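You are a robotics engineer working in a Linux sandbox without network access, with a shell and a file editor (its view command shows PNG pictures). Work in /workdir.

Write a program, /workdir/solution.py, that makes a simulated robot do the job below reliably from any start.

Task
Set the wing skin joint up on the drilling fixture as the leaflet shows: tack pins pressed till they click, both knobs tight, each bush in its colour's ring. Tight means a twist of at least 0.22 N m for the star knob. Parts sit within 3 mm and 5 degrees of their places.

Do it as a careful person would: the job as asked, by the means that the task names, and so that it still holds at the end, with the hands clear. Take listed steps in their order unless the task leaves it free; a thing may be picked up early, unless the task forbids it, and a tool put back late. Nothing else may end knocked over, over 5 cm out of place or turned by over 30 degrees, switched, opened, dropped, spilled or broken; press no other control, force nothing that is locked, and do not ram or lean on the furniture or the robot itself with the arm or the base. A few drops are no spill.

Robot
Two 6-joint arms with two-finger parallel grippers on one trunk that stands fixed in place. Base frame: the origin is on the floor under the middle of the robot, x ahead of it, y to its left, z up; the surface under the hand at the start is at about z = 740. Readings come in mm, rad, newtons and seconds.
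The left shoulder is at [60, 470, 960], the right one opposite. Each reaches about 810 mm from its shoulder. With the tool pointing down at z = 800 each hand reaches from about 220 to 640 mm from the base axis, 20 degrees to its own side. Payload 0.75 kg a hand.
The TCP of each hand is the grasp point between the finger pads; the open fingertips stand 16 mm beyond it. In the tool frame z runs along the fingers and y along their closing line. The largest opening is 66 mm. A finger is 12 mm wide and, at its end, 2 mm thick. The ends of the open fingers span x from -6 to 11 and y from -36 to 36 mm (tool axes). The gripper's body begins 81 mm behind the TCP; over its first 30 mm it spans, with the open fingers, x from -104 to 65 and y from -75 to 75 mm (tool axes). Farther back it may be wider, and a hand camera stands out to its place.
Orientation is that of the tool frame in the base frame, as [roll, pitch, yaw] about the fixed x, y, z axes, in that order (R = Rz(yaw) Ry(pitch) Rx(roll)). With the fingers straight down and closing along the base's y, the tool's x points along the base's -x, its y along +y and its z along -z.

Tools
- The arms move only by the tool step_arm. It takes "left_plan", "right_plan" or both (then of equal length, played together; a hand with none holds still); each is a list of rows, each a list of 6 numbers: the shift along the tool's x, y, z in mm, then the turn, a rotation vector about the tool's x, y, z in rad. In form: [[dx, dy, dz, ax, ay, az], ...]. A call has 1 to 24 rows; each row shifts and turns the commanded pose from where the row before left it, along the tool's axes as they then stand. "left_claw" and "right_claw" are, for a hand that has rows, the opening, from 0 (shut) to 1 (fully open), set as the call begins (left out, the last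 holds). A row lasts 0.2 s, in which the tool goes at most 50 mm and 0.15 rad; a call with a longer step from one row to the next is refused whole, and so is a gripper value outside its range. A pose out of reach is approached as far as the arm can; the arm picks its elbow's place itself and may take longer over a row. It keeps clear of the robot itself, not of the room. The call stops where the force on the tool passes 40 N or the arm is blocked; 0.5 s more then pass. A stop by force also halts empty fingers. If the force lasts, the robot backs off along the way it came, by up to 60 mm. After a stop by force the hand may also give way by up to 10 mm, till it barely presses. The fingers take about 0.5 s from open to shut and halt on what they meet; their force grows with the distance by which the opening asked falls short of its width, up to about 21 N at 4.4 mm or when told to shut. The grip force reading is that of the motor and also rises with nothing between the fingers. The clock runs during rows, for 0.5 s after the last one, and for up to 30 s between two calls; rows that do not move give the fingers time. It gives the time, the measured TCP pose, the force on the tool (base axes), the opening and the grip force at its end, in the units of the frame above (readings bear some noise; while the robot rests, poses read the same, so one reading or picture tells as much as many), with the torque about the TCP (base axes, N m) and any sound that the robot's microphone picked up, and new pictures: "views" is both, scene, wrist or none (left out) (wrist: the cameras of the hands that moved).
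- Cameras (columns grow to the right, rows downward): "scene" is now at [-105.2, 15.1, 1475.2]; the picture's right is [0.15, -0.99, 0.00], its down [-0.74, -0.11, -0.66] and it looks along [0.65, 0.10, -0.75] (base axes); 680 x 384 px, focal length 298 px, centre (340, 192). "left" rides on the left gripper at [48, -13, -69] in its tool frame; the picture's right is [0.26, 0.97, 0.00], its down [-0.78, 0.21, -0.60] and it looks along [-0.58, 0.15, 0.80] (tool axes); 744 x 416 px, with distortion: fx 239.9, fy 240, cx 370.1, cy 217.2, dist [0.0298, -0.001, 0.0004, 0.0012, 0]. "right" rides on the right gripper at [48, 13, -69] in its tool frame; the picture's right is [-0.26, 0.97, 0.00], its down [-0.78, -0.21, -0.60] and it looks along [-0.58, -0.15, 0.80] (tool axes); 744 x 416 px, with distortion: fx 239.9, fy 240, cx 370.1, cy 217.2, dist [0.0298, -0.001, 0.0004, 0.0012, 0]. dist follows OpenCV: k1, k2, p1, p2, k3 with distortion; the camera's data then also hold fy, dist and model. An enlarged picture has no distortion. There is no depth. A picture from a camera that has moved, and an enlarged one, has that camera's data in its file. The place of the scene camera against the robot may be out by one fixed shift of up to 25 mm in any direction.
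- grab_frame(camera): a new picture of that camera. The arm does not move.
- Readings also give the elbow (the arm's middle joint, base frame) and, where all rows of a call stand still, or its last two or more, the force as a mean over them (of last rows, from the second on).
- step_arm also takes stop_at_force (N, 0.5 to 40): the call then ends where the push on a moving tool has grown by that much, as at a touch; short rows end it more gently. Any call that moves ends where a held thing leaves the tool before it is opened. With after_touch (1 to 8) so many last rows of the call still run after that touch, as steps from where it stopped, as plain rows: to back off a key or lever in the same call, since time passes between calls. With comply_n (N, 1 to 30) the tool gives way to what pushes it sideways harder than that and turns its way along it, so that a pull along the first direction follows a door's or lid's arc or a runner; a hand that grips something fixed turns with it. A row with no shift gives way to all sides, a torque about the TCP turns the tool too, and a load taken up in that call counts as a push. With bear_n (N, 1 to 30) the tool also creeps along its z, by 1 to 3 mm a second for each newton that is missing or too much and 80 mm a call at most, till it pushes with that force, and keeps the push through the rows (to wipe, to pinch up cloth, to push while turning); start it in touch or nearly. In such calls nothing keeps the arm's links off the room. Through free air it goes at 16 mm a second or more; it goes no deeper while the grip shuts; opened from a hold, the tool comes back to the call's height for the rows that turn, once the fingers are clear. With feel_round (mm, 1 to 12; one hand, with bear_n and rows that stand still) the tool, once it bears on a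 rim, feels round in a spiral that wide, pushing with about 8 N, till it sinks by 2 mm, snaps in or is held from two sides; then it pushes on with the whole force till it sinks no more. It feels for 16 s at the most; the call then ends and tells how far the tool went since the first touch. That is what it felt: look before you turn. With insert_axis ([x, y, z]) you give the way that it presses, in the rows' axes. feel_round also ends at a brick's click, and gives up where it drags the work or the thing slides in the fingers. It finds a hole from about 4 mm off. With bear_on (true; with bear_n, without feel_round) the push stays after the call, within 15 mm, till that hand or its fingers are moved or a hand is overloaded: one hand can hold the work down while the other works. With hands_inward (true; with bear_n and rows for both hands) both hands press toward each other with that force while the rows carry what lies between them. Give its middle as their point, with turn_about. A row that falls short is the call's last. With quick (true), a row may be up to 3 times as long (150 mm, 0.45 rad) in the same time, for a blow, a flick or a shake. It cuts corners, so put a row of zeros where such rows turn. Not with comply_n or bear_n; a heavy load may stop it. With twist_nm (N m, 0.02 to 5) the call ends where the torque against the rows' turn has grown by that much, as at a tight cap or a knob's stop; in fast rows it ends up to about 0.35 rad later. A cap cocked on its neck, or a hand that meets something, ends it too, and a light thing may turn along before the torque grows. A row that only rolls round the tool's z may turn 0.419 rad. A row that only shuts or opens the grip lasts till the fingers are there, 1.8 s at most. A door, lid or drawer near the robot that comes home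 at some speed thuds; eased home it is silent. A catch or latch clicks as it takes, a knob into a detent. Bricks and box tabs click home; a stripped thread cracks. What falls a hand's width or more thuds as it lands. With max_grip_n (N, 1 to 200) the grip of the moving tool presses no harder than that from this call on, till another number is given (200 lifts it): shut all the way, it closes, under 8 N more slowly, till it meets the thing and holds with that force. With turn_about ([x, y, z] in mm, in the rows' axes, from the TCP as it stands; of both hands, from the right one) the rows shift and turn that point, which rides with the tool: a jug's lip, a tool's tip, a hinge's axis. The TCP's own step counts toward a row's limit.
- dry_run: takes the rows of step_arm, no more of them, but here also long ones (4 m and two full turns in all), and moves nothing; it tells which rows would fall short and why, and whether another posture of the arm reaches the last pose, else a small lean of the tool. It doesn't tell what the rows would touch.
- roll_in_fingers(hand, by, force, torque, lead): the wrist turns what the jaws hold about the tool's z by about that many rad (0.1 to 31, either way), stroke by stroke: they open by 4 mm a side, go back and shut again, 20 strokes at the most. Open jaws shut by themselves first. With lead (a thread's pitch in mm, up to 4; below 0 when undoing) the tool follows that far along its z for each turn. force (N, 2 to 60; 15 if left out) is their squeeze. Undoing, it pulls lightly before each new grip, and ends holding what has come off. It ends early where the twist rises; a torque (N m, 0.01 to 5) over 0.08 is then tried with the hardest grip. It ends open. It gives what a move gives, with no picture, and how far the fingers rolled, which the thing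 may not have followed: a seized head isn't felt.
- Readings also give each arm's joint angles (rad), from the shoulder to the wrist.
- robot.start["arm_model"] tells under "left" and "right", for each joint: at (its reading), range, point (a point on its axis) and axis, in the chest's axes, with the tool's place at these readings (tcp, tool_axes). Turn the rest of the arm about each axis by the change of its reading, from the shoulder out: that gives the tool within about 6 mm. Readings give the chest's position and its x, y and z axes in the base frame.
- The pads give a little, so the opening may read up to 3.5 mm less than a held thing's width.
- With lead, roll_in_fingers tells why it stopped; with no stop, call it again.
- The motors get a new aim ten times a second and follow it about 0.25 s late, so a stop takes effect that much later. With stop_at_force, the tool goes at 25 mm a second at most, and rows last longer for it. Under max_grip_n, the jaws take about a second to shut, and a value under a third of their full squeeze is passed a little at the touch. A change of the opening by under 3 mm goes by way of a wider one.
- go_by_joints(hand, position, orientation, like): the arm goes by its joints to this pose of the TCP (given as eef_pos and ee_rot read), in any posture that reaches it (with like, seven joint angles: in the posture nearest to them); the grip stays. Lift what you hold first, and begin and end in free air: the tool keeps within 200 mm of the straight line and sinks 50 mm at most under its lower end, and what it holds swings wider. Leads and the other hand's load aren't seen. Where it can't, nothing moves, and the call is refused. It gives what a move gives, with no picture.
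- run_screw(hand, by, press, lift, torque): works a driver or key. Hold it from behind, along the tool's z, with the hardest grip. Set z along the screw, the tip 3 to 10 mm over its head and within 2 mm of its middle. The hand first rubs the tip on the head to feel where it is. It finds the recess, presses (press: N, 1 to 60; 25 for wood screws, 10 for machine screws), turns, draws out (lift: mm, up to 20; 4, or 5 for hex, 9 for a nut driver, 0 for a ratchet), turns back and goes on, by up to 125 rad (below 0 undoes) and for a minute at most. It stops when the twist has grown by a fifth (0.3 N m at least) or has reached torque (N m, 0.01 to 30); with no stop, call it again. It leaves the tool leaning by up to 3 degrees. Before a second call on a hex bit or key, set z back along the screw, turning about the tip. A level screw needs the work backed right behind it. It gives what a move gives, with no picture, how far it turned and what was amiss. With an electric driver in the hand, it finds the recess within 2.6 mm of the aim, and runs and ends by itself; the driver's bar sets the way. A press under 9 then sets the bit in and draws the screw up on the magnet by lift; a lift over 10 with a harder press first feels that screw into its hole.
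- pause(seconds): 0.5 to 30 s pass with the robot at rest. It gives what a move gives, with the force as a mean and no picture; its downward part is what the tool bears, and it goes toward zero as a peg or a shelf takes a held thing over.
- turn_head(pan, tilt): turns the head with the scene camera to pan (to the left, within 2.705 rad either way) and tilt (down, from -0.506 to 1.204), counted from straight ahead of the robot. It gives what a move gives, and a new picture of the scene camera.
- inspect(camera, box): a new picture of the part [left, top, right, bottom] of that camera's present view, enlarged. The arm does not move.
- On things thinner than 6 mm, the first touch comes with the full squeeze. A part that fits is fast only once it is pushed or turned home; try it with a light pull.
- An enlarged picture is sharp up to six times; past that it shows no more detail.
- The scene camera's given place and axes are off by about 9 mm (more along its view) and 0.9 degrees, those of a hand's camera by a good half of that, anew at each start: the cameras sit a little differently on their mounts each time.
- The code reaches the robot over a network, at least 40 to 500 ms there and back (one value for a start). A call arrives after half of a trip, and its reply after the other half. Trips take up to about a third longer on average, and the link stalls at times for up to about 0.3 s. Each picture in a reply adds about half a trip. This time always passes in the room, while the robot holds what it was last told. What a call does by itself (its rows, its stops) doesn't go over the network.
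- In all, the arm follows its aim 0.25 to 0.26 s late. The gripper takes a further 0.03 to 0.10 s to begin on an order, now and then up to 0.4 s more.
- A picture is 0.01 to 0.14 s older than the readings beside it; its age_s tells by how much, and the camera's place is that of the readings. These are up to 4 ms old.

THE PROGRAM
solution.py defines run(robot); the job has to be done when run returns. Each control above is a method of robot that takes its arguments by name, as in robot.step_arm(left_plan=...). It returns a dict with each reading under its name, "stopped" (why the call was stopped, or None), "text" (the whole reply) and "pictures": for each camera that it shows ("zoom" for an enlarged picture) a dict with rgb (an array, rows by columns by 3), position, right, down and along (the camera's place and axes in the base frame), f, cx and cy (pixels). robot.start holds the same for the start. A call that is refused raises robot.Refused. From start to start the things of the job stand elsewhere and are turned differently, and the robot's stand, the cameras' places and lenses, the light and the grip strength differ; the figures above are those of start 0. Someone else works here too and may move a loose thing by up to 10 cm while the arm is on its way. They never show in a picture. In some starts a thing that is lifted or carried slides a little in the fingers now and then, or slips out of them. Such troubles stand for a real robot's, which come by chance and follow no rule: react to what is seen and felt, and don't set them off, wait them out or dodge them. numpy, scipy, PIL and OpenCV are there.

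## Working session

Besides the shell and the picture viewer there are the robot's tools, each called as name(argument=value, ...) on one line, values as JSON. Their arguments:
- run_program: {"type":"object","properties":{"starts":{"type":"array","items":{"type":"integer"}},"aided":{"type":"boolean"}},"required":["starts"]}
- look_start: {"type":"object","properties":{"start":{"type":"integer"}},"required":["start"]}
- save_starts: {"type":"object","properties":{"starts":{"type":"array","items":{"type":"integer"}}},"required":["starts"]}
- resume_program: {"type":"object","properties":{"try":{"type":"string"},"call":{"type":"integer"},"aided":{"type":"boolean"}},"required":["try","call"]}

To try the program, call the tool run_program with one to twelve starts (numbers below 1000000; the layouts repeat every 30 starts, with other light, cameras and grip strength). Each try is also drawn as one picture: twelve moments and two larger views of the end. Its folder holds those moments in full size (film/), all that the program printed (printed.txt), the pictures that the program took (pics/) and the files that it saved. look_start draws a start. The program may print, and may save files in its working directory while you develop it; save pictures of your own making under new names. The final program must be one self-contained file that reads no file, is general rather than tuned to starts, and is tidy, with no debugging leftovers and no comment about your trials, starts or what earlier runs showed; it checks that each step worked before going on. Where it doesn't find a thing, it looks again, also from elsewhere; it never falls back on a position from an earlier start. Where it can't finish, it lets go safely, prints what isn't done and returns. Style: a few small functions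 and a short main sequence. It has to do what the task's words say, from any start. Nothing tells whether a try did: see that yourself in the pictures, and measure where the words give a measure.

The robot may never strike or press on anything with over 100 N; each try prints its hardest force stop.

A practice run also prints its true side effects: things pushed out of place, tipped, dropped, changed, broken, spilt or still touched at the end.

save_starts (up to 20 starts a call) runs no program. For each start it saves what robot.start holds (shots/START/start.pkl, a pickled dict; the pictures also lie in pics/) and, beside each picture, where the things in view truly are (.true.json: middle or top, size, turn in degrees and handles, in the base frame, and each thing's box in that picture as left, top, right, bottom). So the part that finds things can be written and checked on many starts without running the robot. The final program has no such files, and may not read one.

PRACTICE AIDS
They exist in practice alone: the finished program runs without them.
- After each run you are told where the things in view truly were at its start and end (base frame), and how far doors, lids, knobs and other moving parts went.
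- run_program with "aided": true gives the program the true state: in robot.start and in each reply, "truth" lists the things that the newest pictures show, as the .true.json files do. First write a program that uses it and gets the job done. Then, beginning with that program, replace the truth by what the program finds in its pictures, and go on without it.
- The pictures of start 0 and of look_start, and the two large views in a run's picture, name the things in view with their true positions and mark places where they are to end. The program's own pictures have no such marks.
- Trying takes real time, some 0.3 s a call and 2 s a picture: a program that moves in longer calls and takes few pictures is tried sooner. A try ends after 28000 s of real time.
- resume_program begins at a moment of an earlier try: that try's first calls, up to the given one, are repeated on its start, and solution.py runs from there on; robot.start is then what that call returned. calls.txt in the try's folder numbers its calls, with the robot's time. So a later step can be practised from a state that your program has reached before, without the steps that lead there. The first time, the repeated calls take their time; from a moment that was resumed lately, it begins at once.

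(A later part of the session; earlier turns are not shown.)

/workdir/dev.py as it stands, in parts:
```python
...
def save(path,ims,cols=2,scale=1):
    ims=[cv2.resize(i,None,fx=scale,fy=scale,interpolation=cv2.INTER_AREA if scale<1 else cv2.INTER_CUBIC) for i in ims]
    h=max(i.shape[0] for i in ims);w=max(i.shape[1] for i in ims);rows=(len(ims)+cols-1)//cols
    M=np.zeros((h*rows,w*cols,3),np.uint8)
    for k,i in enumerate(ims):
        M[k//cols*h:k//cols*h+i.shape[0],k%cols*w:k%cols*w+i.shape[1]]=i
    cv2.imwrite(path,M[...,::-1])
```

```bash
cd /workdir && cat src/b_parts.py src/c_fit.py
```

```text
SIDES = (-1, 1)
CORNERS = list(itertools.product(SIDES, SIDES))
RINGS = [(-50, 16, 'yellow'), (50, -16, 'yellow'), (50, 16, 'blue'), (-50, -16, 'blue'),
         (0, 16, 'white'), (0, -16, 'white')]
BUSHES = ('blue', 'yellow', 'white')
BLOCK_HOLES = list(itertools.product((-92, -46, 0, 46, 92), (-25, 25)))


def fixture_model():
    solids = [Hull([(x * (185 - a), y * (85 - b), z) for x, y in CORNERS for a, b in ((0, 10), (10, 0), (3, 3))
                    for z in (0, 12)], 'plate')]
    for x in SIDES:
        solids += [box(100 * x, 0, 30, 160, 12, 28, 'steel'), box(155 * x, 0, 40, 58, 12, 32, 'steel'),
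                   Rod(155 * x, 0, 4, 32, 86, 'steel', 's')]
    for x, y in CORNERS:
        solids += [disc(100 * x, 21 * y, 3.2, 28), Rod(100 * x, 58 * y, 3, 28, 36, 'steel', 's'),
                   box(72.5 * x, 30 * y, 25, 8, 12, 22, 'steel'), Rod(166 * x, 66 * y, 5.3, 12, 16, 'steel', '')]
    return solids


def knob_model():
    lobe = ((0, 0), (-np.pi / 6, 14.2), (-.22, 18.2), (0, 20), (.22, 18.2), (np.pi / 6, 14.2))
    return [Hull([(r * np.cos(a + k * np.pi / 3), r * np.sin(a + k * np.pi / 3), z) for a, r in lobe for z in (11, 26)],
                 'black') for k in range(6)] + [Rod(0, 0, 10, 0, 11, 'steel', 's'), disc(0, 0, 4, 26)]


def finger_model(side):
    tip = itertools.product((-2.2, 7.9), (0, 1.37 * side), (16,))
    middle = itertools.product((-18.45, 16.85), (4.4 * side, 22.2 * side), (-30,))
    root = [(x, y * side, z) for x, z in ((-18, -29), (18.5, -29), (26, -41), (-24, -55), (28, -50), (-22, -85), (19, -85))
            for y in (2.5, 27)]
    return [Hull([*tip, *middle], 'black'), Hull(root, 'black', False)]


MODELS = {
    'fixture': fixture_model(),
    'board': [box(0, 0, 169, 50, 0, 16, 'brown')],
    'skin': [box(0, 0, 250, 75, 0, 4, 'alu'), box(0, 12, 160, 5, 4, 24, 'alu')]
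            + [disc(100 * x, y, 3.3, 4) for x in SIDES for y in (20, -17)],
    'stringer': [box(0, 0, 344, 58, 0, 4, 'green'), box(0, 0, 250, 4, 4, 24, 'green')]
                + [disc(100 * x, 21 * y, 3.3, 4) for x, y in CORNERS] + [disc(155 * x, 0, 4.5, 4) for x in SIDES],
    'jig': [box(0, 0, 150, 58, 0, 12, 'red'), box(0, 0, 344, 22, 0, 12, 'red')] + [disc(155 * x, 0, 4.4, 12) for x in SIDES]
           + [disc(x, y, 12.4, 12, colour, 1) for x, y, colour in RINGS] + [disc(x, y, 6.8, 12) for x, y, _ in RINGS],
    'block': [box(0, 0, 228, 92, 0, 32, 'grey')] + [disc(x, y, 7.1, 32) for x, y in BLOCK_HOLES],
    'pin': [Rod(0, 0, 6.4, 14, 51, 'copper'), Rod(0, 0, 3.1, 51, 60, 'steel', 's'), Rod(0, 0, 2.9, 0, 14, 'steel', 's')],
    'spacer': [Rod(0, 0, 11, 0, 24, 'brass'), disc(0, 0, 4.4, 24)],
    'knob': knob_model(),
    'leaflet': [Hull([(x, y + z * .52, z) for x in (-213, 213) for y in (0, 4) for z in (0, 260)], 'paper')],
    'palm': [box(0, 0, 50, 150, -115, -81, 'black', False), box(45, 0, 40, 56, -111, -60, 'black', False),
             box(-62, 0, 84, 50, -150, -81, 'black', False), box(0, 0, 64, 64, -230, -110, 'black', False)],
    'link': [box(0, 0, 76, 76, -30, 330, 'black', False)],
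    **{('finger', side): finger_model(side) for side in SIDES},
    **{colour: [Rod(0, 0, 10, 29, 42, colour), Rod(0, 0, 6, 0, 29, 'steel', 's'), disc(0, 0, 3.3, 42)] for colour in BUSHES},
}


# ---------------------------------------------------------------- fitting models to pictures

def tone(rgb):
    """Colour coordinates in which brightness counts less than hue."""
    level = np.log(np.maximum(np.asarray(rgb, np.float32), 0) + 25)
    return level - .6 * level.mean(-1, keepdims=True)


class View:
    """A picture, taken by the camera that a body stands for."""

    def __init__(self, picture, camera):
        self.camera, self.f = camera, picture['f']
        self.centre = np.array([picture['cx'], picture['cy']]) - .5
        self.rgb = picture['rgb']
        self.smooth = cv2.GaussianBlur(self.rgb.astype(np.float32), (0, 0), .8)
        self.size = np.array(self.rgb.shape[1::-1])
        some = self.smooth[::8, ::8].reshape(-1, 3)
        wood = some[(norm(unit(some) - unit(np.array(COLOURS['wood'])), axis=1) < .06) & (some[:, 0] > 90)]
        self.gain = COLOURS['wood'] / np.median(wood, axis=0) if len(wood) > 150 else np.full(3, 1.15)

    def masks(self):
        """For each of the COLOURS, the pixels that it explains about as well as any other, in light or shade."""
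        seen = tone(self.smooth * self.gain)
        off = {name: np.minimum(*(norm(seen - tone(np.multiply(rgb, shade)), axis=2) for shade in (1, .62)))
               for name, rgb in COLOURS.items()}
        least = np.min(list(off.values()), axis=0)
        masks = {name: distance < np.minimum(least + .07, .4) for name, distance in off.items()}
        return {**masks, 'print': ~masks['wood']}

    def project(self, points):
        seen = apply(inv(self.camera.frame), points)
        return self.f * seen[..., :2] / np.maximum(seen[..., 2:], 1e-3) + self.centre

    def rays(self, pixels):
        pixels = np.atleast_2d(pixels)
        return unit(np.c_[(pixels - self.centre) / self.f, np.ones(len(pixels))] @ self.camera.frame[:3, :3].T)

    def on_level(self, pixels, z):
        rays = self.rays(pixels)
        return self.camera.place + rays * (z - self.camera.place[2]) / rays[:, 2:]

    def shows(self, pixels, margin=3):
        return ((pixels > margin) & (pixels < self.size - 1 - margin)).all(-1)

    def colours(self, pixels):
        grid = np.asarray(pixels, np.float32).reshape(len(pixels), -1, 2)
        found = cv2.remap(self.smooth, grid[..., 0], grid[..., 1], cv2.INTER_CUBIC, borderMode=cv2.BORDER_REPLICATE)
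        return found.reshape(pixels.shape[:-1] + (3,))

    def flow(self, points, motion):
        """Pixel motion of points, for each of their motions (points x motions x 3)."""
        axes = self.camera.frame[:3, :3]
        seen, motion = ((points - self.camera.place) @ axes)[:, None], motion @ axes
        return self.f / seen[..., 2:] * (motion[..., :2] - seen[..., :2] / seen[..., 2:] * motion[..., 2:])


def cast(eye, rays, bodies):
    """Depth, expected colour and body index of what each ray meets first."""
    depth = np.where(rays[:, 2] < -.05, (TABLE - 6 - eye[2]) / np.minimum(rays[:, 2], -.05), 1e4)
    colour, owner = np.tile(np.array(COLOURS['wood'], float), (len(rays), 1)), np.full(len(rays), -1)
    for index, body in enumerate(bodies):
        frame = body.frame
        start, ways = apply(inv(frame), eye), rays @ frame[:3, :3]
        for solid in body.solids:
            to = solid.middle - start
            near = np.flatnonzero(to @ to - np.maximum(ways @ to, 0) ** 2 <= solid.reach ** 2)
            if len(near):
                far, normal = solid.hit(start, ways[near])
                first = far < depth[near]
                shade = .6 + .4 * (normal[first] @ frame[2, :3])
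                near = near[first]
                depth[near], owner[near] = far[first], index
                colour[near] = shade[:, None] * COLOURS[solid.colour]
    return depth, colour, owner


class Edges:
    """Points on the visible edges of some bodies in a view, with the colour step expected across each."""

    def __init__(self, view, bodies, scene, spacing=7):
        self.view, eye, parts = view, view.camera.place, [(np.zeros((0, 3)), np.zeros((0, 3)), np.zeros(0, int))]
        for index, body in enumerate(bodies):
            frame = body.frame
            start = apply(inv(frame), eye)
            for solid in body.solids:
                if solid.has_edges:
                    step = max(spacing * norm(solid.middle - start) / view.f, .5)
                    parts += [(apply(frame, p), t @ frame[:3, :3].T, np.full(len(p), index))
                              for p, t in solid.edges(start, step)]
        points, tangents, owner = map(np.concatenate, zip(*parts))
        keep = view.shows(view.project(points), 5) & ((points - eye) @ view.camera.frame[:3, 2] > 15)
        points, tangents, owner = points[keep], tangents[keep], owner[keep]
        pixels = view.project(points)
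        way = view.flow(points, tangents[:, None])[:, 0]
        normal = unit(way) @ np.array([[0., 1], [-1, 0]])
        depth, colour, _ = cast(eye, view.rays(np.r_[pixels, pixels + 1.5 * normal, pixels - 1.5 * normal]), scene)
        colour = colour.reshape(3, -1, 3)
        step, far = colour[1] - colour[2], norm(points - eye, axis=1)
        keep = (depth[:len(far)] > far - .6) & (norm(step, axis=1) > 14) & (norm(way, axis=1) > .15 * view.f / far)
        self.points, self.pixels, self.normal, self.step = points[keep], pixels[keep], normal[keep], unit(step[keep])
        self.owner = np.array(bodies + [None])[owner[keep]]

    def strength(self, reach):
        """How well the picture shows the expected step, at each whole offset along the normals."""
        if not len(self.pixels):
            return np.zeros((0, 2 * reach + 1))
        line = self.pixels[:, None] + np.arange(-reach - 1, reach + 2)[:, None] * self.normal[:, None]
        side = 2 * self.normal[:, None, ::-1] * (1, -1)
        left, right = self.view.colours(line + side), self.view.colours(line - side)
        mean = (left + right + self.view.colours(line)) / 3
        slope = (mean[:, 2:] - mean[:, :-2]) / 2
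        size = norm(slope, axis=2)
        fitting = np.maximum((slope * self.step[:, None]).sum(2), .35 * size)
        crossing = norm(left - right, axis=2)[:, 1:-1] / 4
        return fitting * size ** 2 / (size ** 2 + 3 * crossing ** 2 + 1e-6) * self.view.shows(line[:, 1:-1], 1)


def peaks(strength):
    """Edge quality from 0 to 1 at the strength's local maxima, and their offsets between pixels."""
    before, after = np.roll(strength, 1, 1), np.roll(strength, -1, 1)
    top = (strength >= before) & (strength > after) & (strength > 2)
    top[:, [0, -1]] = False
    fine = np.clip((after - before) / (2 * (2 * strength - before - after) + 1e-6), -.5, .5)
    return top * strength ** 2 / (strength ** 2 + 36), fine + np.arange(strength.shape[1]) - strength.shape[1] // 2


def search(quality, slopes, start, weight, random):
    """The parameters that put most points on edges: a cross-entropy search within the prior."""
    reach, rows = quality.shape[1] // 2, np.arange(len(quality))
    mean, spread = np.zeros(len(start)), np.eye(len(start)) * 1.1
    for _ in range(14):
        trials = mean + random.standard_normal((300, len(start))) @ spread.T
        trials[0], trials[1] = mean, 0
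        moves = trials @ slopes.T
        blur = np.clip(.3 * np.sqrt(moves.var(0).mean()), 1, 8)
        field = gaussian_filter1d(maximum_filter1d(quality, 2 * int(blur) + 1, axis=1), blur * .7, axis=1, mode='constant')
        score = field[rows, np.clip(np.rint(moves).astype(int) + reach, 0, 2 * reach)] @ weight
        order = np.argsort(.5 * ((trials + start) ** 2).sum(1) - score)
        best = trials[order[:30]]
        spread = np.linalg.cholesky(.75 * np.atleast_2d(np.cov((best - mean).T)) + .25 * spread @ spread.T
                                    + 1e-9 * np.eye(len(start)))
        mean = best[:12].mean(0)
    return mean


def loose(shift, tilt, axes=np.eye(3)):
    """A prior: twists of one standard deviation, as columns; tilt is in degrees."""
    sigma = np.r_[np.broadcast_to(shift, 3), np.radians(np.broadcast_to(tilt, 3))]
    return (np.kron(np.eye(2), axes) * sigma)[:, sigma > 0]


class Fit:
    """Moves the free bodies, within their priors, till the bodies' edges lie on those of the views."""

    def __init__(self, views, bodies, scene, free, rounds=2):
        self.views, self.bodies, self.scene, self.free = views, bodies, scene, free
        self.first = {body: body.local for body in free}
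        ends = np.cumsum([0] + [prior.shape[1] for prior in free.values()])
        self.span = {body: slice(a, b) for body, a, b in zip(free, ends, ends[1:])}
        self.x, self.info = np.zeros(ends[-1]), np.eye(ends[-1])
        random = np.random.default_rng(0)
        for scale in (1, .35, .2)[:rounds]:
            edges, slopes, weight = self.linearise(9)
            if len(slopes) >= 8:
                reach = int(np.clip(3 * scale * np.percentile(norm(slopes, axis=1), 80), 6, 110))
                quality = peaks(np.concatenate([e.strength(reach) for e in edges]))[0]
                self.move(scale * search(quality, slopes * scale, self.x * scale, weight * .5, random))
        for width in (2.2, 1.2):
            self.refine(width)

    def linearise(self, spacing):
        edges = [Edges(view, self.bodies, self.scene, spacing) for view in self.views]
        slopes = []
        for e in edges:
            motion = np.zeros((len(e.points), len(self.x), 3))
            for body, prior in self.free.items():
                share = np.array([owner.rides_on(body) for owner in e.owner], float) - e.view.camera.rides_on(body)
                arm = (e.points - body.place)[:, None]
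                motion[:, self.span[body]] = share[:, None, None] * (prior[:3].T + np.cross(prior[3:].T, arm))
            slopes.append((e.view.flow(e.points, motion) * e.normal[:, None]).sum(2))
        self.owner = np.concatenate([e.owner for e in edges])
        self.source = np.concatenate([np.full(len(e.owner), i) for i, e in enumerate(edges)])
        group = np.array([self.bodies.index(o) for o in self.owner], int) * len(edges) + self.source
        return edges, np.concatenate(slopes), np.minimum(1, np.sqrt(120 / np.maximum(np.bincount(group), 1)))[group]

    def move(self, by):
        self.x = self.x + by
        for body in sorted(self.free, key=lambda b: -sum(b.rides_on(other) for other in self.free)):
            body.frame = nudged(body.frame, self.free[body] @ by[self.span[body]])

    def refine(self, width):
        self.edges, slopes, weight = self.linearise(6)
        quality, offset = peaks(np.concatenate([e.strength(7) for e in self.edges]))
        by, rows = np.zeros(len(self.x)), np.arange(len(slopes))
        for _ in range(8):
            miss = offset - (slopes @ by)[:, None]
            trust = quality * np.exp(-.5 * (miss / width) ** 2)
            pick = trust.argmax(1)
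            pull = slopes.T * (trust[rows, pick] * weight)
            self.info = pull @ slopes + np.eye(len(by))
            by = np.linalg.solve(self.info, pull @ offset[rows, pick] - self.x)
        self.miss = miss[rows, pick]
        self.found = (np.abs(self.miss) < 1.6) & (quality[rows, pick] > .2)
        self.move(by)

    def support(self, body=None, view=None):
        """The share and the number of edge points that the pictures bear out."""
        mine = np.array([body is None or owner is body for owner in self.owner], bool)
        if view is not None:
            mine &= self.source == self.views.index(view)
        return self.found[mine].sum() / max(mine.sum(), 1), int(self.found[mine].sum())

    def spread(self, body):
        """The covariance that is left of the body's twist."""
        part = self.span[body]
        return self.free[body] @ inv(self.info)[part, part] @ self.free[body].T

    def undo(self):
        for body, frame in self.first.items():
            body.local = frame


def camera_frame(picture):
    axes = Rotation.from_matrix(np.c_[picture['right'], picture['down'], picture['along']]).as_matrix()
    return pose(picture['position'], axes)
```

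```bash
cd /workdir && cat src/d_kin.py src/f_survey.py tmp/sv.py tmp/sv1.py src/log.py dev.py
```

```text
# ---------------------------------------------------------------- kinematics

UPPER, ELBOW_BEND, FOREARM, HAND = 305.85, .1961, 300., 199.75
LOWEST, HIGHEST = np.array([-3., -1.75, .1, -2.9, .12, -2.95]), np.array([3., 1.17, 3., 2.9, 2.1, 2.95])


def about(axis, angle):
    c, s = np.cos(angle), np.sin(angle)
    return np.array([[c, 0, s], [0, 1, 0], [-s, 0, c]] if axis == 'y' else [[c, -s, 0], [s, c, 0], [0, 0, 1]])


def links(shoulder, q):
    """The frames of the six joints, and the tool's."""
    frames, frame = [], pose(shoulder)
    offsets = (0 * UP, 0 * UP, UPPER * about('y', ELBOW_BEND)[:, 2], 0 * UP, FOREARM * UP, 0 * UP)
    for axis, angle, offset in zip('zyyzyz', q, offsets):
        frame = frame @ pose(offset, about(axis, angle))
        frames.append(frame)
    return frames + [frame @ pose(HAND * UP)]


def jacobian(shoulder, q):
    *frames, tool = links(shoulder, q)
    axes = np.array([frame[:3, column] for frame, column in zip(frames, (2, 1, 1, 2, 1, 2))])
    return np.c_[np.cross(axes, [tool[:3, 3] - frame[:3, 3] for frame in frames]), axes].T


def joints_for(shoulder, tool):
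    """The joint angles for a tool frame, elbow up, and the distance from the shoulder to the wrist."""
    x, y, z = wrist = tool[:3, 3] - HAND * tool[:3, 2] - shoulder
    stretch = norm(wrist)
    inner = np.arccos(np.clip((UPPER ** 2 + stretch ** 2 - FOREARM ** 2) / (2 * UPPER * stretch), -1, 1))
    outer = np.arccos(np.clip((stretch ** 2 - UPPER ** 2 - FOREARM ** 2) / (2 * UPPER * FOREARM), -1, 1))
    q = [np.arctan2(y, x), np.arctan2(np.hypot(x, y), z) - inner - ELBOW_BEND, outer + ELBOW_BEND]
    r = (about('z', q[0]) @ about('y', q[1] + q[2])).T @ tool[:3, :3]
    q += [np.arctan2(r[1, 2], r[0, 2]), np.arccos(np.clip(r[2, 2], -1, 1)), np.arctan2(r[2, 1], -r[2, 0])]
    return np.array(q), stretch


def hand_axes(heading, lean):
    """Fingers down, leaning forward along the heading, with the camera on their near side."""
    return about('z', heading) @ about('y', np.pi - lean)
# ---------------------------------------------------------------- finding things

MAP_CORNER, MAP_SIZE = np.array([100., -820.]), np.array([900, 1640])
TURNS = dict(fixture=2, block=2, board=2, stringer=2, jig=2, skin=1, leaflet=1, knob=6)
WANTED = dict(fixture=1, jig=1, stringer=1, board=1, skin=2, block=1, leaflet=1,
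              pin=4, knob=2, spacer=2, blue=2, yellow=2, white=2)


def paint(image, points, value):
    """Fills the outline of some points, given as columns and rows."""
    cv2.fillConvexPoly(image, cv2.convexHull(np.rint(np.clip(points, -3e3, 3e3) * 8).astype(np.int32)), value, shift=3)


def evidence(view, body, scene):
    """The share of the body's visible pixels that look more like it than like what is behind it."""
    corners = view.project(apply(body.frame, np.concatenate([solid.points for solid in body.solids])))
    low, high = np.maximum(corners.min(0), 0), np.minimum(corners.max(0), view.size - 1)
    if (high - low < 2).any():
        return 0., 0
    pixels = np.stack(np.meshgrid(*np.linspace(low, high, 30).T), -1).reshape(-1, 2)
    others = [other for other in scene if other is not body]
    _, with_it, owner = cast(view.camera.place, view.rays(pixels), [body] + others)
    pixels, with_it = pixels[owner == 0], with_it[owner == 0]
    without = cast(view.camera.place, view.rays(pixels), others)[1]
    telling = norm(tone(with_it) - tone(without), axis=1) > .15
    seen = tone(view.gain * view.colours(pixels)) if len(pixels) else with_it
    like, unlike = norm(seen - tone(with_it), axis=1), norm(seen - tone(without), axis=1)
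    return ((like < unlike) & (like < .4))[telling].sum() / max(telling.sum(), 1), telling.sum()


def colour_map(views, scene, colour, z, cell):
    """From above: where a colour shows at some height that no known thing accounts for."""
    xs, ys = (corner + np.arange(0, size, cell) for corner, size in zip(MAP_CORNER, MAP_SIZE))
    points = np.stack(np.broadcast_arrays(xs[None], ys[:, None], z), -1)
    found = np.zeros(points.shape[:2], np.float32)
    for view in views:
        mask = view.masks[colour].astype(np.float32)
        for body in scene:
            for solid in body.solids:
                if solid.colour in (colour, 'paper', 'black') or colour == 'print':
                    corners = apply(body.frame, solid.points)
                    if ((corners - view.camera.place) @ view.camera.frame[:3, 2] > 5).all():
                        paint(mask, view.project(corners), 0)
        pixels = view.project(points).astype(np.float32)
        found = np.maximum(found, cv2.remap(mask, pixels[..., 0], pixels[..., 1], cv2.INTER_LINEAR))
    return found


def stencil(shape, frame, cell):
    """A filter that answers to the colour of the shape's first solid, with none of it around."""
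    reach = int(max(norm(apply(frame, solid.points)[:, :2], axis=1).max() for solid in shape) / cell) + 5
    inside, whole = np.zeros((2, 2 * reach + 1, 2 * reach + 1), np.float32)
    for solid in sorted(shape, key=lambda solid: apply(frame, solid.points)[:, 2].max()):
        corners = apply(frame, solid.points)[:, :2] / cell + reach
        paint(inside, corners, float(solid.colour == shape[0].colour))
        paint(whole, corners, 1)
    around = cv2.dilate(whole, np.ones((9, 9))) - cv2.dilate(whole, np.ones((3, 3)))
    return inside / inside.sum() - .6 * around / around.sum()


def guesses(kind, views, scene, region, count):
    """The frames on the bench where a thing of this kind is most likely to stand."""
    shape = [box(0, 20, 426, 40, -1, 0, 'print')] if kind == 'leaflet' else MODELS[kind]
    main = shape[0]
    cell = 4 if main.reach > 50 else 2
    seen = colour_map(views, scene, main.colour, TABLE + main.points[:, 2].max(), cell)
    yaws = np.arange(0, 2 * np.pi / TURNS[kind], .1 if cell > 2 else .26) if kind in TURNS else [0.]
    if kind == 'leaflet':
        yaws = -np.pi / 2 + np.arange(-.5, .5, .03)
    scores = np.array([cv2.filter2D(seen, -1, stencil(shape, flat(0, 0, 0, yaw), cell),
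                                    borderType=cv2.BORDER_CONSTANT) for yaw in yaws])
    best, frames = np.ascontiguousarray(scores.max(0)), []
    places = MAP_CORNER + cell * np.stack(np.indices(best.shape)[::-1], -1)
    best[((places < region[0]) | (places > region[1])).any(-1)] = 0
    for body in scene:
        for solid in body.solids:
            corners = apply(body.frame, solid.points)
            if corners[:, 2].min() < TABLE + 15:
                paint(best, (corners[:, :2] - MAP_CORNER) / cell, 0)
    while len(frames) < count and best.max() > .15:
        at = np.unravel_index(best.argmax(), best.shape)
        frames.append(flat(*places[at], TABLE, yaws[scores[:, at[0], at[1]].argmax()]))
        best[norm(places - places[at], axis=-1) < max(14, main.reach / 4)] = 0
    return frames


def on_bench(body, shift, tilt):
    """The prior of a thing that stands level."""
    return loose((shift, shift, 0), (0, 0, tilt * (body.kind in TURNS)))


def likeness(body, views, scene, prior, more=()):
    """Fits a body to the views; tells from 0 to 1 how well they show it there."""
    views = [view for view in views if view.shows(view.project(body.place), -60)]
    if not views:
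        return 0.
    fit = Fit(views, [body], scene + [body] * (body not in scene), {body: prior, **dict(more)})
    share, count = np.transpose([evidence(view, body, scene) for view in views])
    return fit.support()[0] * (share @ count) / (count.sum() + 10)


def search_bench(kind, views, scene, region):
    """The likeliest thing of a kind that is not yet in the scene, and how like it the views are."""
    frames = guesses(kind, views, scene, region, 5 if kind not in TURNS or kind == 'knob' else 2)
    if kind == 'skin':
        frames += [frame @ flat(0, 0, 0, np.pi) for frame in frames]
    if kind == 'pin':
        frames = [block.frame @ flat(x, y, 14) for block in scene if block.kind == 'block' for x, y in BLOCK_HOLES]
    best = 0., None
    for frame in frames:
        body = Body(kind, frame)
        if all(norm(other.place - body.place) > 15 for other in scene if other.kind == kind):
            shift = 1 if kind == 'pin' else 12 if kind == 'leaflet' else 4
            score = likeness(body, views, scene, on_bench(body, shift, 10 if kind == 'knob' else 2.5))
            best = max(best, (score, body), key=lambda found: found[0])
    return best


import sys,time,json,glob; sys.path.insert(0,'/workdir')
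from dev import *
for f in ('a_base','b_solid','b_parts','c_fit','f_survey'): exec(open(f'/workdir/src/{f}.py').read())
def loadpic(f):
    p=json.load(open(f[:-4]+'.json')); p['rgb']=cv2.imread(f)[...,::-1].copy(); return p
def draw(fit,k=0,s=1):
    e=fit.edges[k]; im=cv2.resize(e.view.rgb,None,fx=s,fy=s,interpolation=cv2.INTER_CUBIC)
    for p,ok in zip(e.pixels,fit.found[fit.source==k]):
        cv2.circle(im,tuple(np.rint(((p+.5)*s-.5)*8).astype(int)),8,(0,255,0) if ok else (255,0,255),-1,cv2.LINE_AA,3)
    return im
exec(open('/workdir/tmp/sv.py').read())
SF=pickle.load(open('/workdir/tmp/scenefits.pkl','rb'))
for s in map(int,sys.argv[1:]):
    t0=time.time(); P=[loadpic(f) for f in SF[s][0]]; cam=Body('cam',camera_frame(P[0])); V=[View(p,cam) for p in P]; scene=[]; out=[]
    region=np.array([[230,-400],[800,400]])
    for kind,n in WANTED.items():
        for i in range(n):
            sc,b=search_bench(kind,V,scene,region); out.append(f'{kind[:3]} {sc:.2f}')
            if b: scene.append(b)
            if kind in('fixture','block'):
                Fit(V,scene,scene,{cam:loose((0,0,12),(.8,.8,0)),**{b:on_bench(b,10,1) for b in scene}},2 if kind=='fixture' else 0)
                region=np.array([[220,scene[0].place[1]-630],[860,scene[0].place[1]+630]])
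        if kind in WANTED and n>1 and kind!='pin': out.append(f'({search_bench(kind,V,scene,region)[0]:.2f})')
    print(s,round(time.time()-t0),' '.join(out))
    e=gap(SF[s][1],cam.frame); print('   cam',e[:3].round(1),np.degrees(e[3:]).round(2))
    T=json.load(open(f'/workdir/shots/{s}/pics/000_scene.true.json'))['things']; D=SF[s][1]@inv(cam.frame)
    print('   ',[round(min(norm(apply(D,b.place)[:2]-t['centre'][:2]) for b in scene),1).item() for t in T])
    pickle.dump([(b.kind,D@b.frame) for b in scene],open(f'/workdir/tmp/layout{s}.pkl','wb'))
    v=View(loadpic(glob.glob(f'/workdir/runs/004_start{s}/pics/004_scene.png')[0]),cam); f=Fit([v],scene,scene,{cam:loose(.01,.001)},0); cv2.imwrite(f'/workdir/tmp/sv{s}.png',draw(f,0,2)[140:560,240:1140,::-1])
# ---- development logging
import pickle as _pk, time as _tm
class Logged:
    def __init__(self, robot):
        self.r=robot; self.Refused=robot.Refused; self.start=robot.start; self.n=0; self.tag=''
        self.f=open('log.pkl','wb'); self.put('start',{},robot.start)
    def put(self,name,kw,rep):
        d={k:v for k,v in rep.items() if k!='pictures'}
        d['pictures']={c:{k:(v if k!='rgb' else cv2.imencode('.png',v)[1]) for k,v in p.items()} for c,p in rep.get('pictures',{}).items()}
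        _pk.dump((name,kw,d,self.tag),self.f); self.f.flush()
    def __getattr__(self,name):
        def call(**kw):
            self.n+=1
            try: rep=getattr(self.r,name)(**kw)
            except self.Refused as e:
                self.put(name,kw,{'refused':str(e)}); raise
            self.put(name,kw,rep); return rep
        return call
import pickle, cv2, numpy as np
np.set_printoptions(precision=3,suppress=True,linewidth=200)
def load(run, decode=True):
    out=[]
    with open(f'/workdir/runs/{run}/log.pkl','rb') as f:
        while True:
            try: e=pickle.load(f)
            except EOFError: break
            if decode:
                for p in e[2].get('pictures',{}).values(): p['rgb']=cv2.imdecode(p['rgb'],1)
            out.append(e)
    return out
def save(path,ims,cols=2,scale=1):
    ims=[cv2.resize(i,None,fx=scale,fy=scale,interpolation=cv2.INTER_AREA if scale<1 else cv2.INTER_CUBIC) for i in ims]
    h=max(i.shape[0] for i in ims);w=max(i.shape[1] for i in ims);rows=(len(ims)+cols-1)//cols
    M=np.zeros((h*rows,w*cols,3),np.uint8)
    for k,i in enumerate(ims):
        M[k//cols*h:k//cols*h+i.shape[0],k%cols*w:k%cols*w+i.shape[1]]=i
    cv2.imwrite(path,M[...,::-1])
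```

```bash
cd /workdir && cat solution.py | tail -60; cat src/e1.py src/e2.py; ls pics start0/pics runs/006_start0/pics; cat shots/1/pics/000_scene.true.json | head -c 2500
```

```text
    def put(self,name,kw,rep):
        d={k:v for k,v in rep.items() if k!='pictures'}
        d['pictures']={c:{k:(v if k!='rgb' else cv2.imencode('.png',v)[1]) for k,v in p.items()} for c,p in rep.get('pictures',{}).items()}
        _pk.dump((name,kw,d,self.tag),self.f); self.f.flush()
    def __getattr__(self,name):
        def call(**kw):
            self.n+=1
            try: rep=getattr(self.r,name)(**kw)
            except self.Refused as e:
                self.put(name,kw,{'refused':str(e)}); raise
            self.put(name,kw,rep); return rep
        return call
import numpy as np, cv2
from scipy.spatial.transform import Rotation as Rot
def pose(p=(0,0,0),R=np.eye(3)):
    T=np.eye(4);T[:3,:3]=R;T[:3,3]=p;return T
def rot(v): return Rot.from_rotvec(v).as_matrix()
def hand_rot(az,lean,flip=False):
    R=rot([0,0,az])@rot([0,-lean,0])@np.diag([-1.,1,-1])
    return R@np.diag([-1.,-1,1]) if flip else R
class A:
    def __init__(s,robot,side):
        s.r=robot;s.side=side;s.st=robot.start;s.cmd=s.read()
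    def read(s): return pose(s.st[s.side+'_eef_pos'],Rot.from_euler('xyz',s.st[s.side+'_ee_rot']).as_matrix())
    def go(s,T,n=None,hold=0,**kw):
        rv=Rot.from_matrix(s.cmd[:3,:3].T@T[:3,:3]).as_rotvec(); d=T[:3,3]-s.cmd[:3,3]
        n=n or int(max(np.linalg.norm(d)/30,np.linalg.norm(rv)/.12))+1
        rows=[[float(x) for x in np.r_[(s.cmd[:3,:3]@rot(rv*i/n)).T@d/n,rv/n]] for i in range(n)]+[[0.]*6]*hold
        s.r.tag=(s.side,T.copy())
        for i in range(0,len(rows),24): s.st=s.r.step_arm(**{s.side+'_plan':rows[i:i+24]},**kw)
        s.cmd=T.copy()
        M=s.read()
        print(s.side,s.st['time_s'],T[:3,3].round(1),'err',(M[:3,3]-T[:3,3]).round(1),Rot.from_matrix(M[:3,:3]@T[:3,:3].T).as_rotvec(degrees=True).round(2),s.st[s.side+'_ft_force'],s.st[s.side+'_wrist_torque'],s.st['stopped'] or '', 'REACH' if 'out of reach' in s.st['text'] else '')
        return s.st
def run(robot):
    import sys; sys.stdout=open('out.txt','w',buffering=1)
    robot=Logged(robot)
    L,R=A(robot,'left'),A(robot,'right')
    L.cmd[:3,:3]=hand_axes(0,0)
    S=np.array([60,470,960.])
    T=pose([470,120,870],hand_axes(-1.0,.35)); L.go(T,hold=2)
    def rows(frames,**kw):
        out=[]
        for n in frames:
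            d=inv(L.cmd)@n; out.append(np.r_[d[:3,3],turn_of(d[:3,:3])].tolist()); L.cmd=n
        L.st=robot.step_arm(left_plan=out,**kw)
    def show(tag,pic=False):
        e=gap(T,L.read()); print(tag,e[:3].round(1),(e[3:]*1e3).round(0),L.st['left_ft_force'])
        if pic: robot.inspect(camera='left',box=[186,10,558,218])
    for k in range(10): rows([shifted(T,[.01,0,0]),T]); show('tiny',True)
    for k in range(10): rows([shifted(T,[.3*k,0,0])]); show('ramp',True)
    for k in range(14):
        t=shifted(T,[0,max(k-4,0)*.5,0]); rows([shifted(t,[0,0,z]) for z in (12,24,18,12,8,4,2,0)]); show(f'updown {max(k-4,0)*.5}')
    for k in range(14):
        t=shifted(T,[0,max(k-4,0)*.5,0]); q=joints_for(S,t)[0]; d=np.array([30,-45,-30,40,40,40])*1e-3
        rows([links(S,q+d*z)[-1] for z in (.5,1,.75,.5,.3,.15,.05,0)]); show(f'joints {max(k-4,0)*.5}')
    for k in range(12):
        t=shifted(T,[0,max(k-4,0)*.5,0])
        L.st=robot.go_by_joints(hand='left',position=t[:3,3].tolist(),orientation=Rotation.from_matrix(t[:3,:3]).as_euler('xyz').tolist()); show(f'gbj {L.st["time_s"]}')
    print(L.st['text'])
def run(robot):
    robot=Logged(robot)
    L,R=A(robot,'left'),A(robot,'right')
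    for a,s in ((L,1),(R,-1)):
        a.go(pose([380,470*s,1080],hand_rot(0,0)))
        a.go(pose([150,780*s,1080],hand_rot(1.2*s,0)))
    robot.turn_head(pan=0,tilt=0.88)
    robot.inspect(camera='scene',box=[270,130,410,210])
    rng=np.random.default_rng(0)
    for a,s in ((L,1),(R,-1)):
        a.go(pose([380,470*s,1000],hand_rot(0,0)))
        for w in (0,.25,.5,.75,1):
            a.go(a.cmd,hold=4,**{a.side+'_claw':w}); robot.grab_frame(camera=a.side)
            if w in (0,1): robot.inspect(camera=a.side,box=[250,120,500,260])
        a.go(pose([400,200*s,900],hand_rot(0,0)))
        for k in range(22):
            while True:
                p=np.array([rng.uniform(380,540),rng.uniform(-140,200)*s,rng.uniform(850,920)])
                az=rng.uniform(-1.6,0.1)*s; lean=rng.uniform(0,.75) if k%3 else 0.
                Rm=hand_rot(az,lean); w=p-200*Rm[:,2]
                if np.linalg.norm(w-[60,470*s,960])<580: break
            a.go(pose(p,Rm),hold=3); robot.grab_frame(camera=a.side)
        T=pose([400,120*s,880],hand_rot(-.7*s,.4)); a.go(T)
        if s==1:
            for k in range(4): a.go(T)
            for d in ([1,0,0],[-1,0,0],[0,0,-1],[0,0,1]):
                for k in range(7):
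                    T=T.copy();T[:3,3]+=d; a.go(T)
            for k in range(3): a.go(T,hold=10)
        a.go(pose([380,470*s,1080],hand_rot(0,0)))
        a.go(pose([150,780*s,1080],hand_rot(1.2*s,0)))
def zoom(robot,cam,P,half):
    c=robot.grab_frame(camera=cam)['pictures'][cam]
    d=np.array(P)-c['position']; z=d@c['along']
    u,v=c['cx']+c['f']*(d@c['right'])/z,c['cy']+c['f']*(d@c['down'])/z; h=half*c['f']/z
    robot.inspect(camera=cam,box=[int(max(0,u-h)),int(max(0,v-h)),int(u+h),int(v+h)])
def run(robot):
    import sys,time; sys.stdout=open('out.txt','w',buffering=1)
    robot=Logged(robot)
    L,R=A(robot,'left'),A(robot,'right')
    R.go(pose([380,-470,1080],hand_rot(0,0)))
    robot.turn_head(pan=0.3,tilt=0.6)
    for az,lean in ((0,0),(-np.pi/2,0)):
        Rm=rot([0,-.0,0])@hand_rot(az,lean)
        Rm=rot([0,.45,0])@Rm
        L.go(pose([330,200,1050],Rm),left_claw=.3); zoom(robot,'scene',L.cmd[:3,3]-70*Rm[:,2],120)
    L.go(pose([380,470,900],hand_rot(0,0)),left_claw=0)
    L.go(pose([350,520,790],hand_rot(0,0)))
    t=time.time()
    st=L.go(pose([350,520,735],hand_rot(0,0)),n=11,stop_at_force=6); print(st['text'],time.time()-t)
    L.go(L.cmd); L.go(L.cmd)
    T=L.cmd.copy();T[2,3]+=40; L.go(T)
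    T=L.cmd.copy();T[2,3]-=44; st=L.go(T,n=22,stop_at_force=12); print(st['text'])
    L.go(L.cmd)
    T=L.cmd.copy();T[2,3]+=40; L.go(T)
    T=L.cmd.copy();T[2,3]-=30; L.go(T)
    t=time.time(); st=L.go(L.cmd,n=10,bear_n=10); print(st['text'],time.time()-t)
    L.go(L.cmd)
    T=L.cmd.copy();T[2,3]+=100; L.go(T)
    L.go(pose([380,470,1080],hand_rot(0,0)))
    for p,az,lean,back in (((518,-480,765),0,.4,(-40,0,40)),((550,-445,750),0,.2,(-30,0,50)),((443,-489,752),0,.3,(-30,0,45)),((420,-360,795),0,.5,(-35,0,30)),((414,-215,752),0.3,.2,(-30,0,45)),((500,-115,810),.7,.5,(-25,-20,30)),((442,-60,770),.7,.3,(-15,-10,60))):
        R.go(pose(np.add(p,back)+[0,0,80],hand_rot(az,lean)),right_claw=1)
        R.go(pose(np.add(p,back),hand_rot(az,lean)),hold=2); t=time.time(); zoom(robot,'right',p,42); print(time.time()-t)
        R.go(pose(np.add(p,back)+[0,0,80],hand_rot(az,lean)))
pics:

runs/006_start0/pics:
000_left.json
000_left.png
000_right.json
000_right.png
000_scene.json
000_scene.png
002_scene.json
002_scene.png
004_scene.json
004_scene.png
005_zoom.json
005_zoom.png
007_scene.json
007_scene.png
008_zoom.json
008_zoom.png
029_right.json
029_right.png
030_zoom.json
030_zoom.png
035_right.json
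035_right.png
036_zoom.json
036_zoom.png
040_right.json
040_right.png
041_zoom.json
041_zoom.png
046_right.json
046_right.png
047_zoom.json
047_zoom.png
052_right.json
052_right.png
053_zoom.json
053_zoom.png
058_right.json
058_right.png
059_zoom.json
059_zoom.png
063_right.json
063_right.png
064_zoom.json
064_zoom.png

start0/pics:
000_left.json
000_left.png
000_right.json
000_right.png
000_scene.json
000_scene.png
{"time_s": 0.0, "things": [{"name": "backing board", "centre": [328.0, 390.0, 748.0], "size": [169.0, 50.0, 16.0], "yaw": -86.0, "tilt": 0, "foot_top_z": [740.0, 756.0], "box": [171, 273, 235, 296]}, {"name": "skin panel", "centre": [564.0, 279.0, 752.0], "size": [250.0, 75.0, 24.0], "yaw": 4.0, "tilt": 0, "foot_top_z": [740.0, 764.0], "box": [242, 199, 271, 254]}, {"name": "skin panel", "centre": [508.0, 394.0, 752.0], "size": [250.0, 75.0, 24.0], "yaw": -2.0, "tilt": 0, "foot_top_z": [740.0, 764.0], "box": [196, 210, 242, 269]}, {"name": "primed splice stringer", "centre": [337.0, 45.0, 752.0], "size": [344.0, 58.0, 24.0], "yaw": -79.0, "tilt": 0, "foot_top_z": [740.0, 764.0], "box": [262, 261, 378, 301]}, {"name": "drill jig bar", "centre": [453.0, -220.0, 746.0], "size": [344.0, 58.0, 12.0], "yaw": -1.0, "tilt": 0, "foot_top_z": [740.0, 752.0], "box": [389, 208, 415, 296]}, {"name": "blue slip bush", "centre": [635.0, -478.0, 761.0], "size": [20.0, 20.0, 42.0], "yaw": 38.0, "tilt": 0, "foot_top_z": [740.0, 782.0], "box": [457, 197, 465, 208]}, {"name": "blue slip bush", "centre": [448.0, -430.0, 761.0], "size": [20.0, 20.0, 42.0], "yaw": 12.0, "tilt": 0, "foot_top_z": [740.0, 782.0], "box": [462, 237, 470, 248]}, {"name": "yellow slip bush", "centre": [659.0, -132.0, 761.0], "size": [20.0, 20.0, 42.0], "yaw": 162.0, "tilt": 0, "foot_top_z": [740.0, 782.0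], "box": [366, 194, 372, 205]}, {"name": "yellow slip bush", "centre": [693.0, -401.0, 761.0], "size": [20.0, 20.0, 42.0], "yaw": 135.0, "tilt": 0, "foot_top_z": [740.0, 782.0], "box": [433, 187, 440, 197]}, {"name": "white slip bush", "centre": [340.0, -324.0, 761.0], "size": [20.0, 20.0, 42.0], "yaw": -33.0, "tilt": 0, "foot_top_z": [740.0, 782.0], "box": [439, 267, 448, 278]}, {"name": "white slip bush", "centre": [565.0, -151.0, 761.0], "size": [20.0, 20.0, 42.0], "yaw": -128.0, "tilt": 0, "foot_top_z": [740.0, 782.0], "box": [374, 212, 380, 223]}, {"name": "brass spacer", "centre": [298.0, -372.0, 752.0], "size": [22.0, 22.0, 24.0], "yaw": 50.0, "tilt": 0, "foot_top_z": [740.0, 764.0], "box": [458, 282, 468, 293]}, {"name": "brass spacer", "centre": [296.0, -459.0, 752.0], "size": [22.0, 22.0, 24.0], "yaw": -121.0, "tilt": 0, "foot_top_z": [740.0, 764.0], "box": [487, 282, 498, 293]}, {"name": "copper tack pin", "centre": [423.0, -320.0, 784.0], "size": [13.0, 13.0, 60.0], "yaw": -90.0, "tilt": 0, "foot_top_z": [754.0, 814.0], "box": [433, 240, 440, 250]}, {"name": "copper tack pin", "centre": [42
```

View /workdir/start0/pics/000_scene.png

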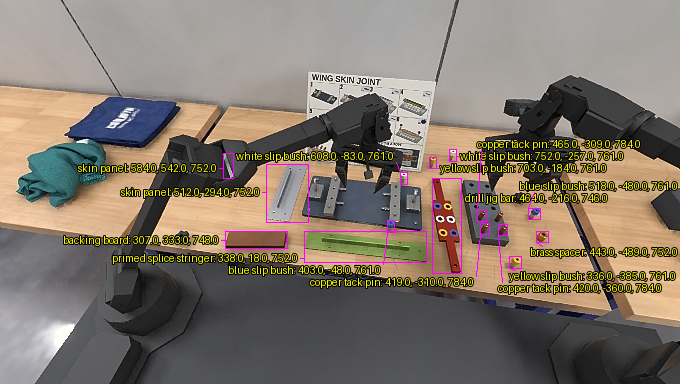

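View /workdir/tmp/sv4.png

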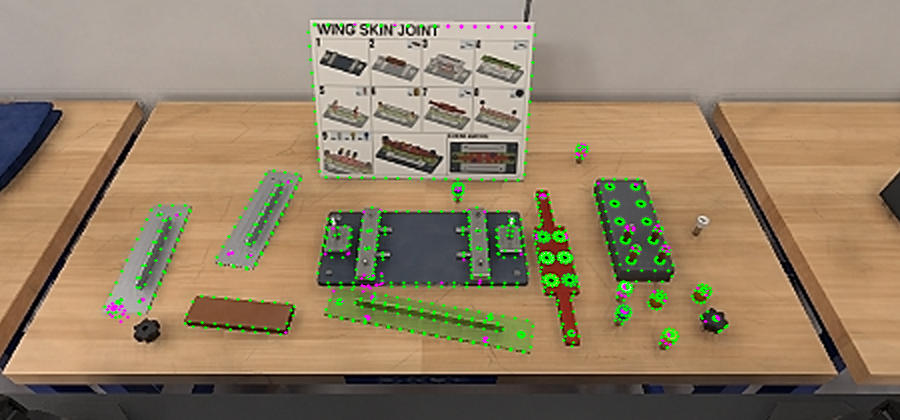

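```bash
cd /workdir && python -c "
from dev import *
ims=[cv2.imread(f'runs/006_start0/pics/{n}_zoom.png')[...,::-1] for n in ('005','008','030','036','041','047','053','059','064')]
ims=[cv2.resize(i,(500,int(500*i.shape[0]/i.shape[1]))) for i in ims]
save('tmp/a.png',ims,3)
"; ls runs/003_start0/pics runs/002_start1/pics runs/004_start1/pics; cat src/e0.py
```

```text
runs/002_start1/pics:
000_left.json
000_left.png
000_right.json
000_right.png
000_scene.json
000_scene.png

runs/003_start0/pics:
000_left.json
000_left.png
000_right.json
000_right.png
000_scene.json
000_scene.png
003_scene.json
003_scene.png
004_zoom.json
004_zoom.png
005_zoom.json
005_zoom.png
006_zoom.json
006_zoom.png
007_zoom.json
007_zoom.png
008_zoom.json
008_zoom.png
009_zoom.json
009_zoom.png
010_zoom.json
010_zoom.png
011_zoom.json
011_zoom.png
013_left.json
013_left.png
014_zoom.json
014_zoom.png
015_zoom.json
015_zoom.png
016_zoom.json
016_zoom.png
017_zoom.json
017_zoom.png
018_zoom.json
018_zoom.png
019_zoom.json
019_zoom.png
020_zoom.json
020_zoom.png
022_zoom.json
022_zoom.png
023_zoom.json
023_zoom.png

runs/004_start1/pics:
000_left.json
000_left.png
000_right.json
000_right.png
000_scene.json
000_scene.png
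004_scene.json
004_scene.png
005_zoom.json
005_zoom.png
006_zoom.json
006_zoom.png
007_zoom.json
007_zoom.png
import numpy as np, cv2
from scipy.spatial.transform import Rotation as Rot
def pose(p=(0,0,0),R=np.eye(3)):
    T=np.eye(4);T[:3,:3]=R;T[:3,3]=p;return T
def rot(v): return Rot.from_rotvec(v).as_matrix()
def hand_rot(az,lean,flip=False):
    R=rot([0,0,az])@rot([0,-lean,0])@np.diag([-1.,1,-1])
    return R@np.diag([-1.,-1,1]) if flip else R
class A:
    def __init__(s,robot,side):
        s.r=robot;s.side=side;s.st=robot.start;s.cmd=s.read()
    def read(s): return pose(s.st[s.side+'_eef_pos'],Rot.from_euler('xyz',s.st[s.side+'_ee_rot']).as_matrix())
    def go(s,T,n=None,hold=0,**kw):
        rv=Rot.from_matrix(s.cmd[:3,:3].T@T[:3,:3]).as_rotvec(); d=T[:3,3]-s.cmd[:3,3]
        n=n or int(max(np.linalg.norm(d)/30,np.linalg.norm(rv)/.12))+1
        rows=[[float(x) for x in np.r_[(s.cmd[:3,:3]@rot(rv*i/n)).T@d/n,rv/n]] for i in range(n)]+[[0.]*6]*hold
        s.r.tag=(s.side,T.copy())
        for i in range(0,len(rows),24): s.st=s.r.step_arm(**{s.side+'_plan':rows[i:i+24]},**kw)
        s.cmd=T.copy()
        M=s.read()
        print(s.side,s.st['time_s'],T[:3,3].round(1),'err',(M[:3,3]-T[:3,3]).round(1),Rot.from_matrix(M[:3,:3]@T[:3,:3].T).as_rotvec(degrees=True).round(2),s.st[s.side+'_ft_force'],s.st[s.side+'_wrist_torque'],s.st['stopped'] or '', 'REACH' if 'out of reach' in s.st['text'] else '')
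        return s.st
```

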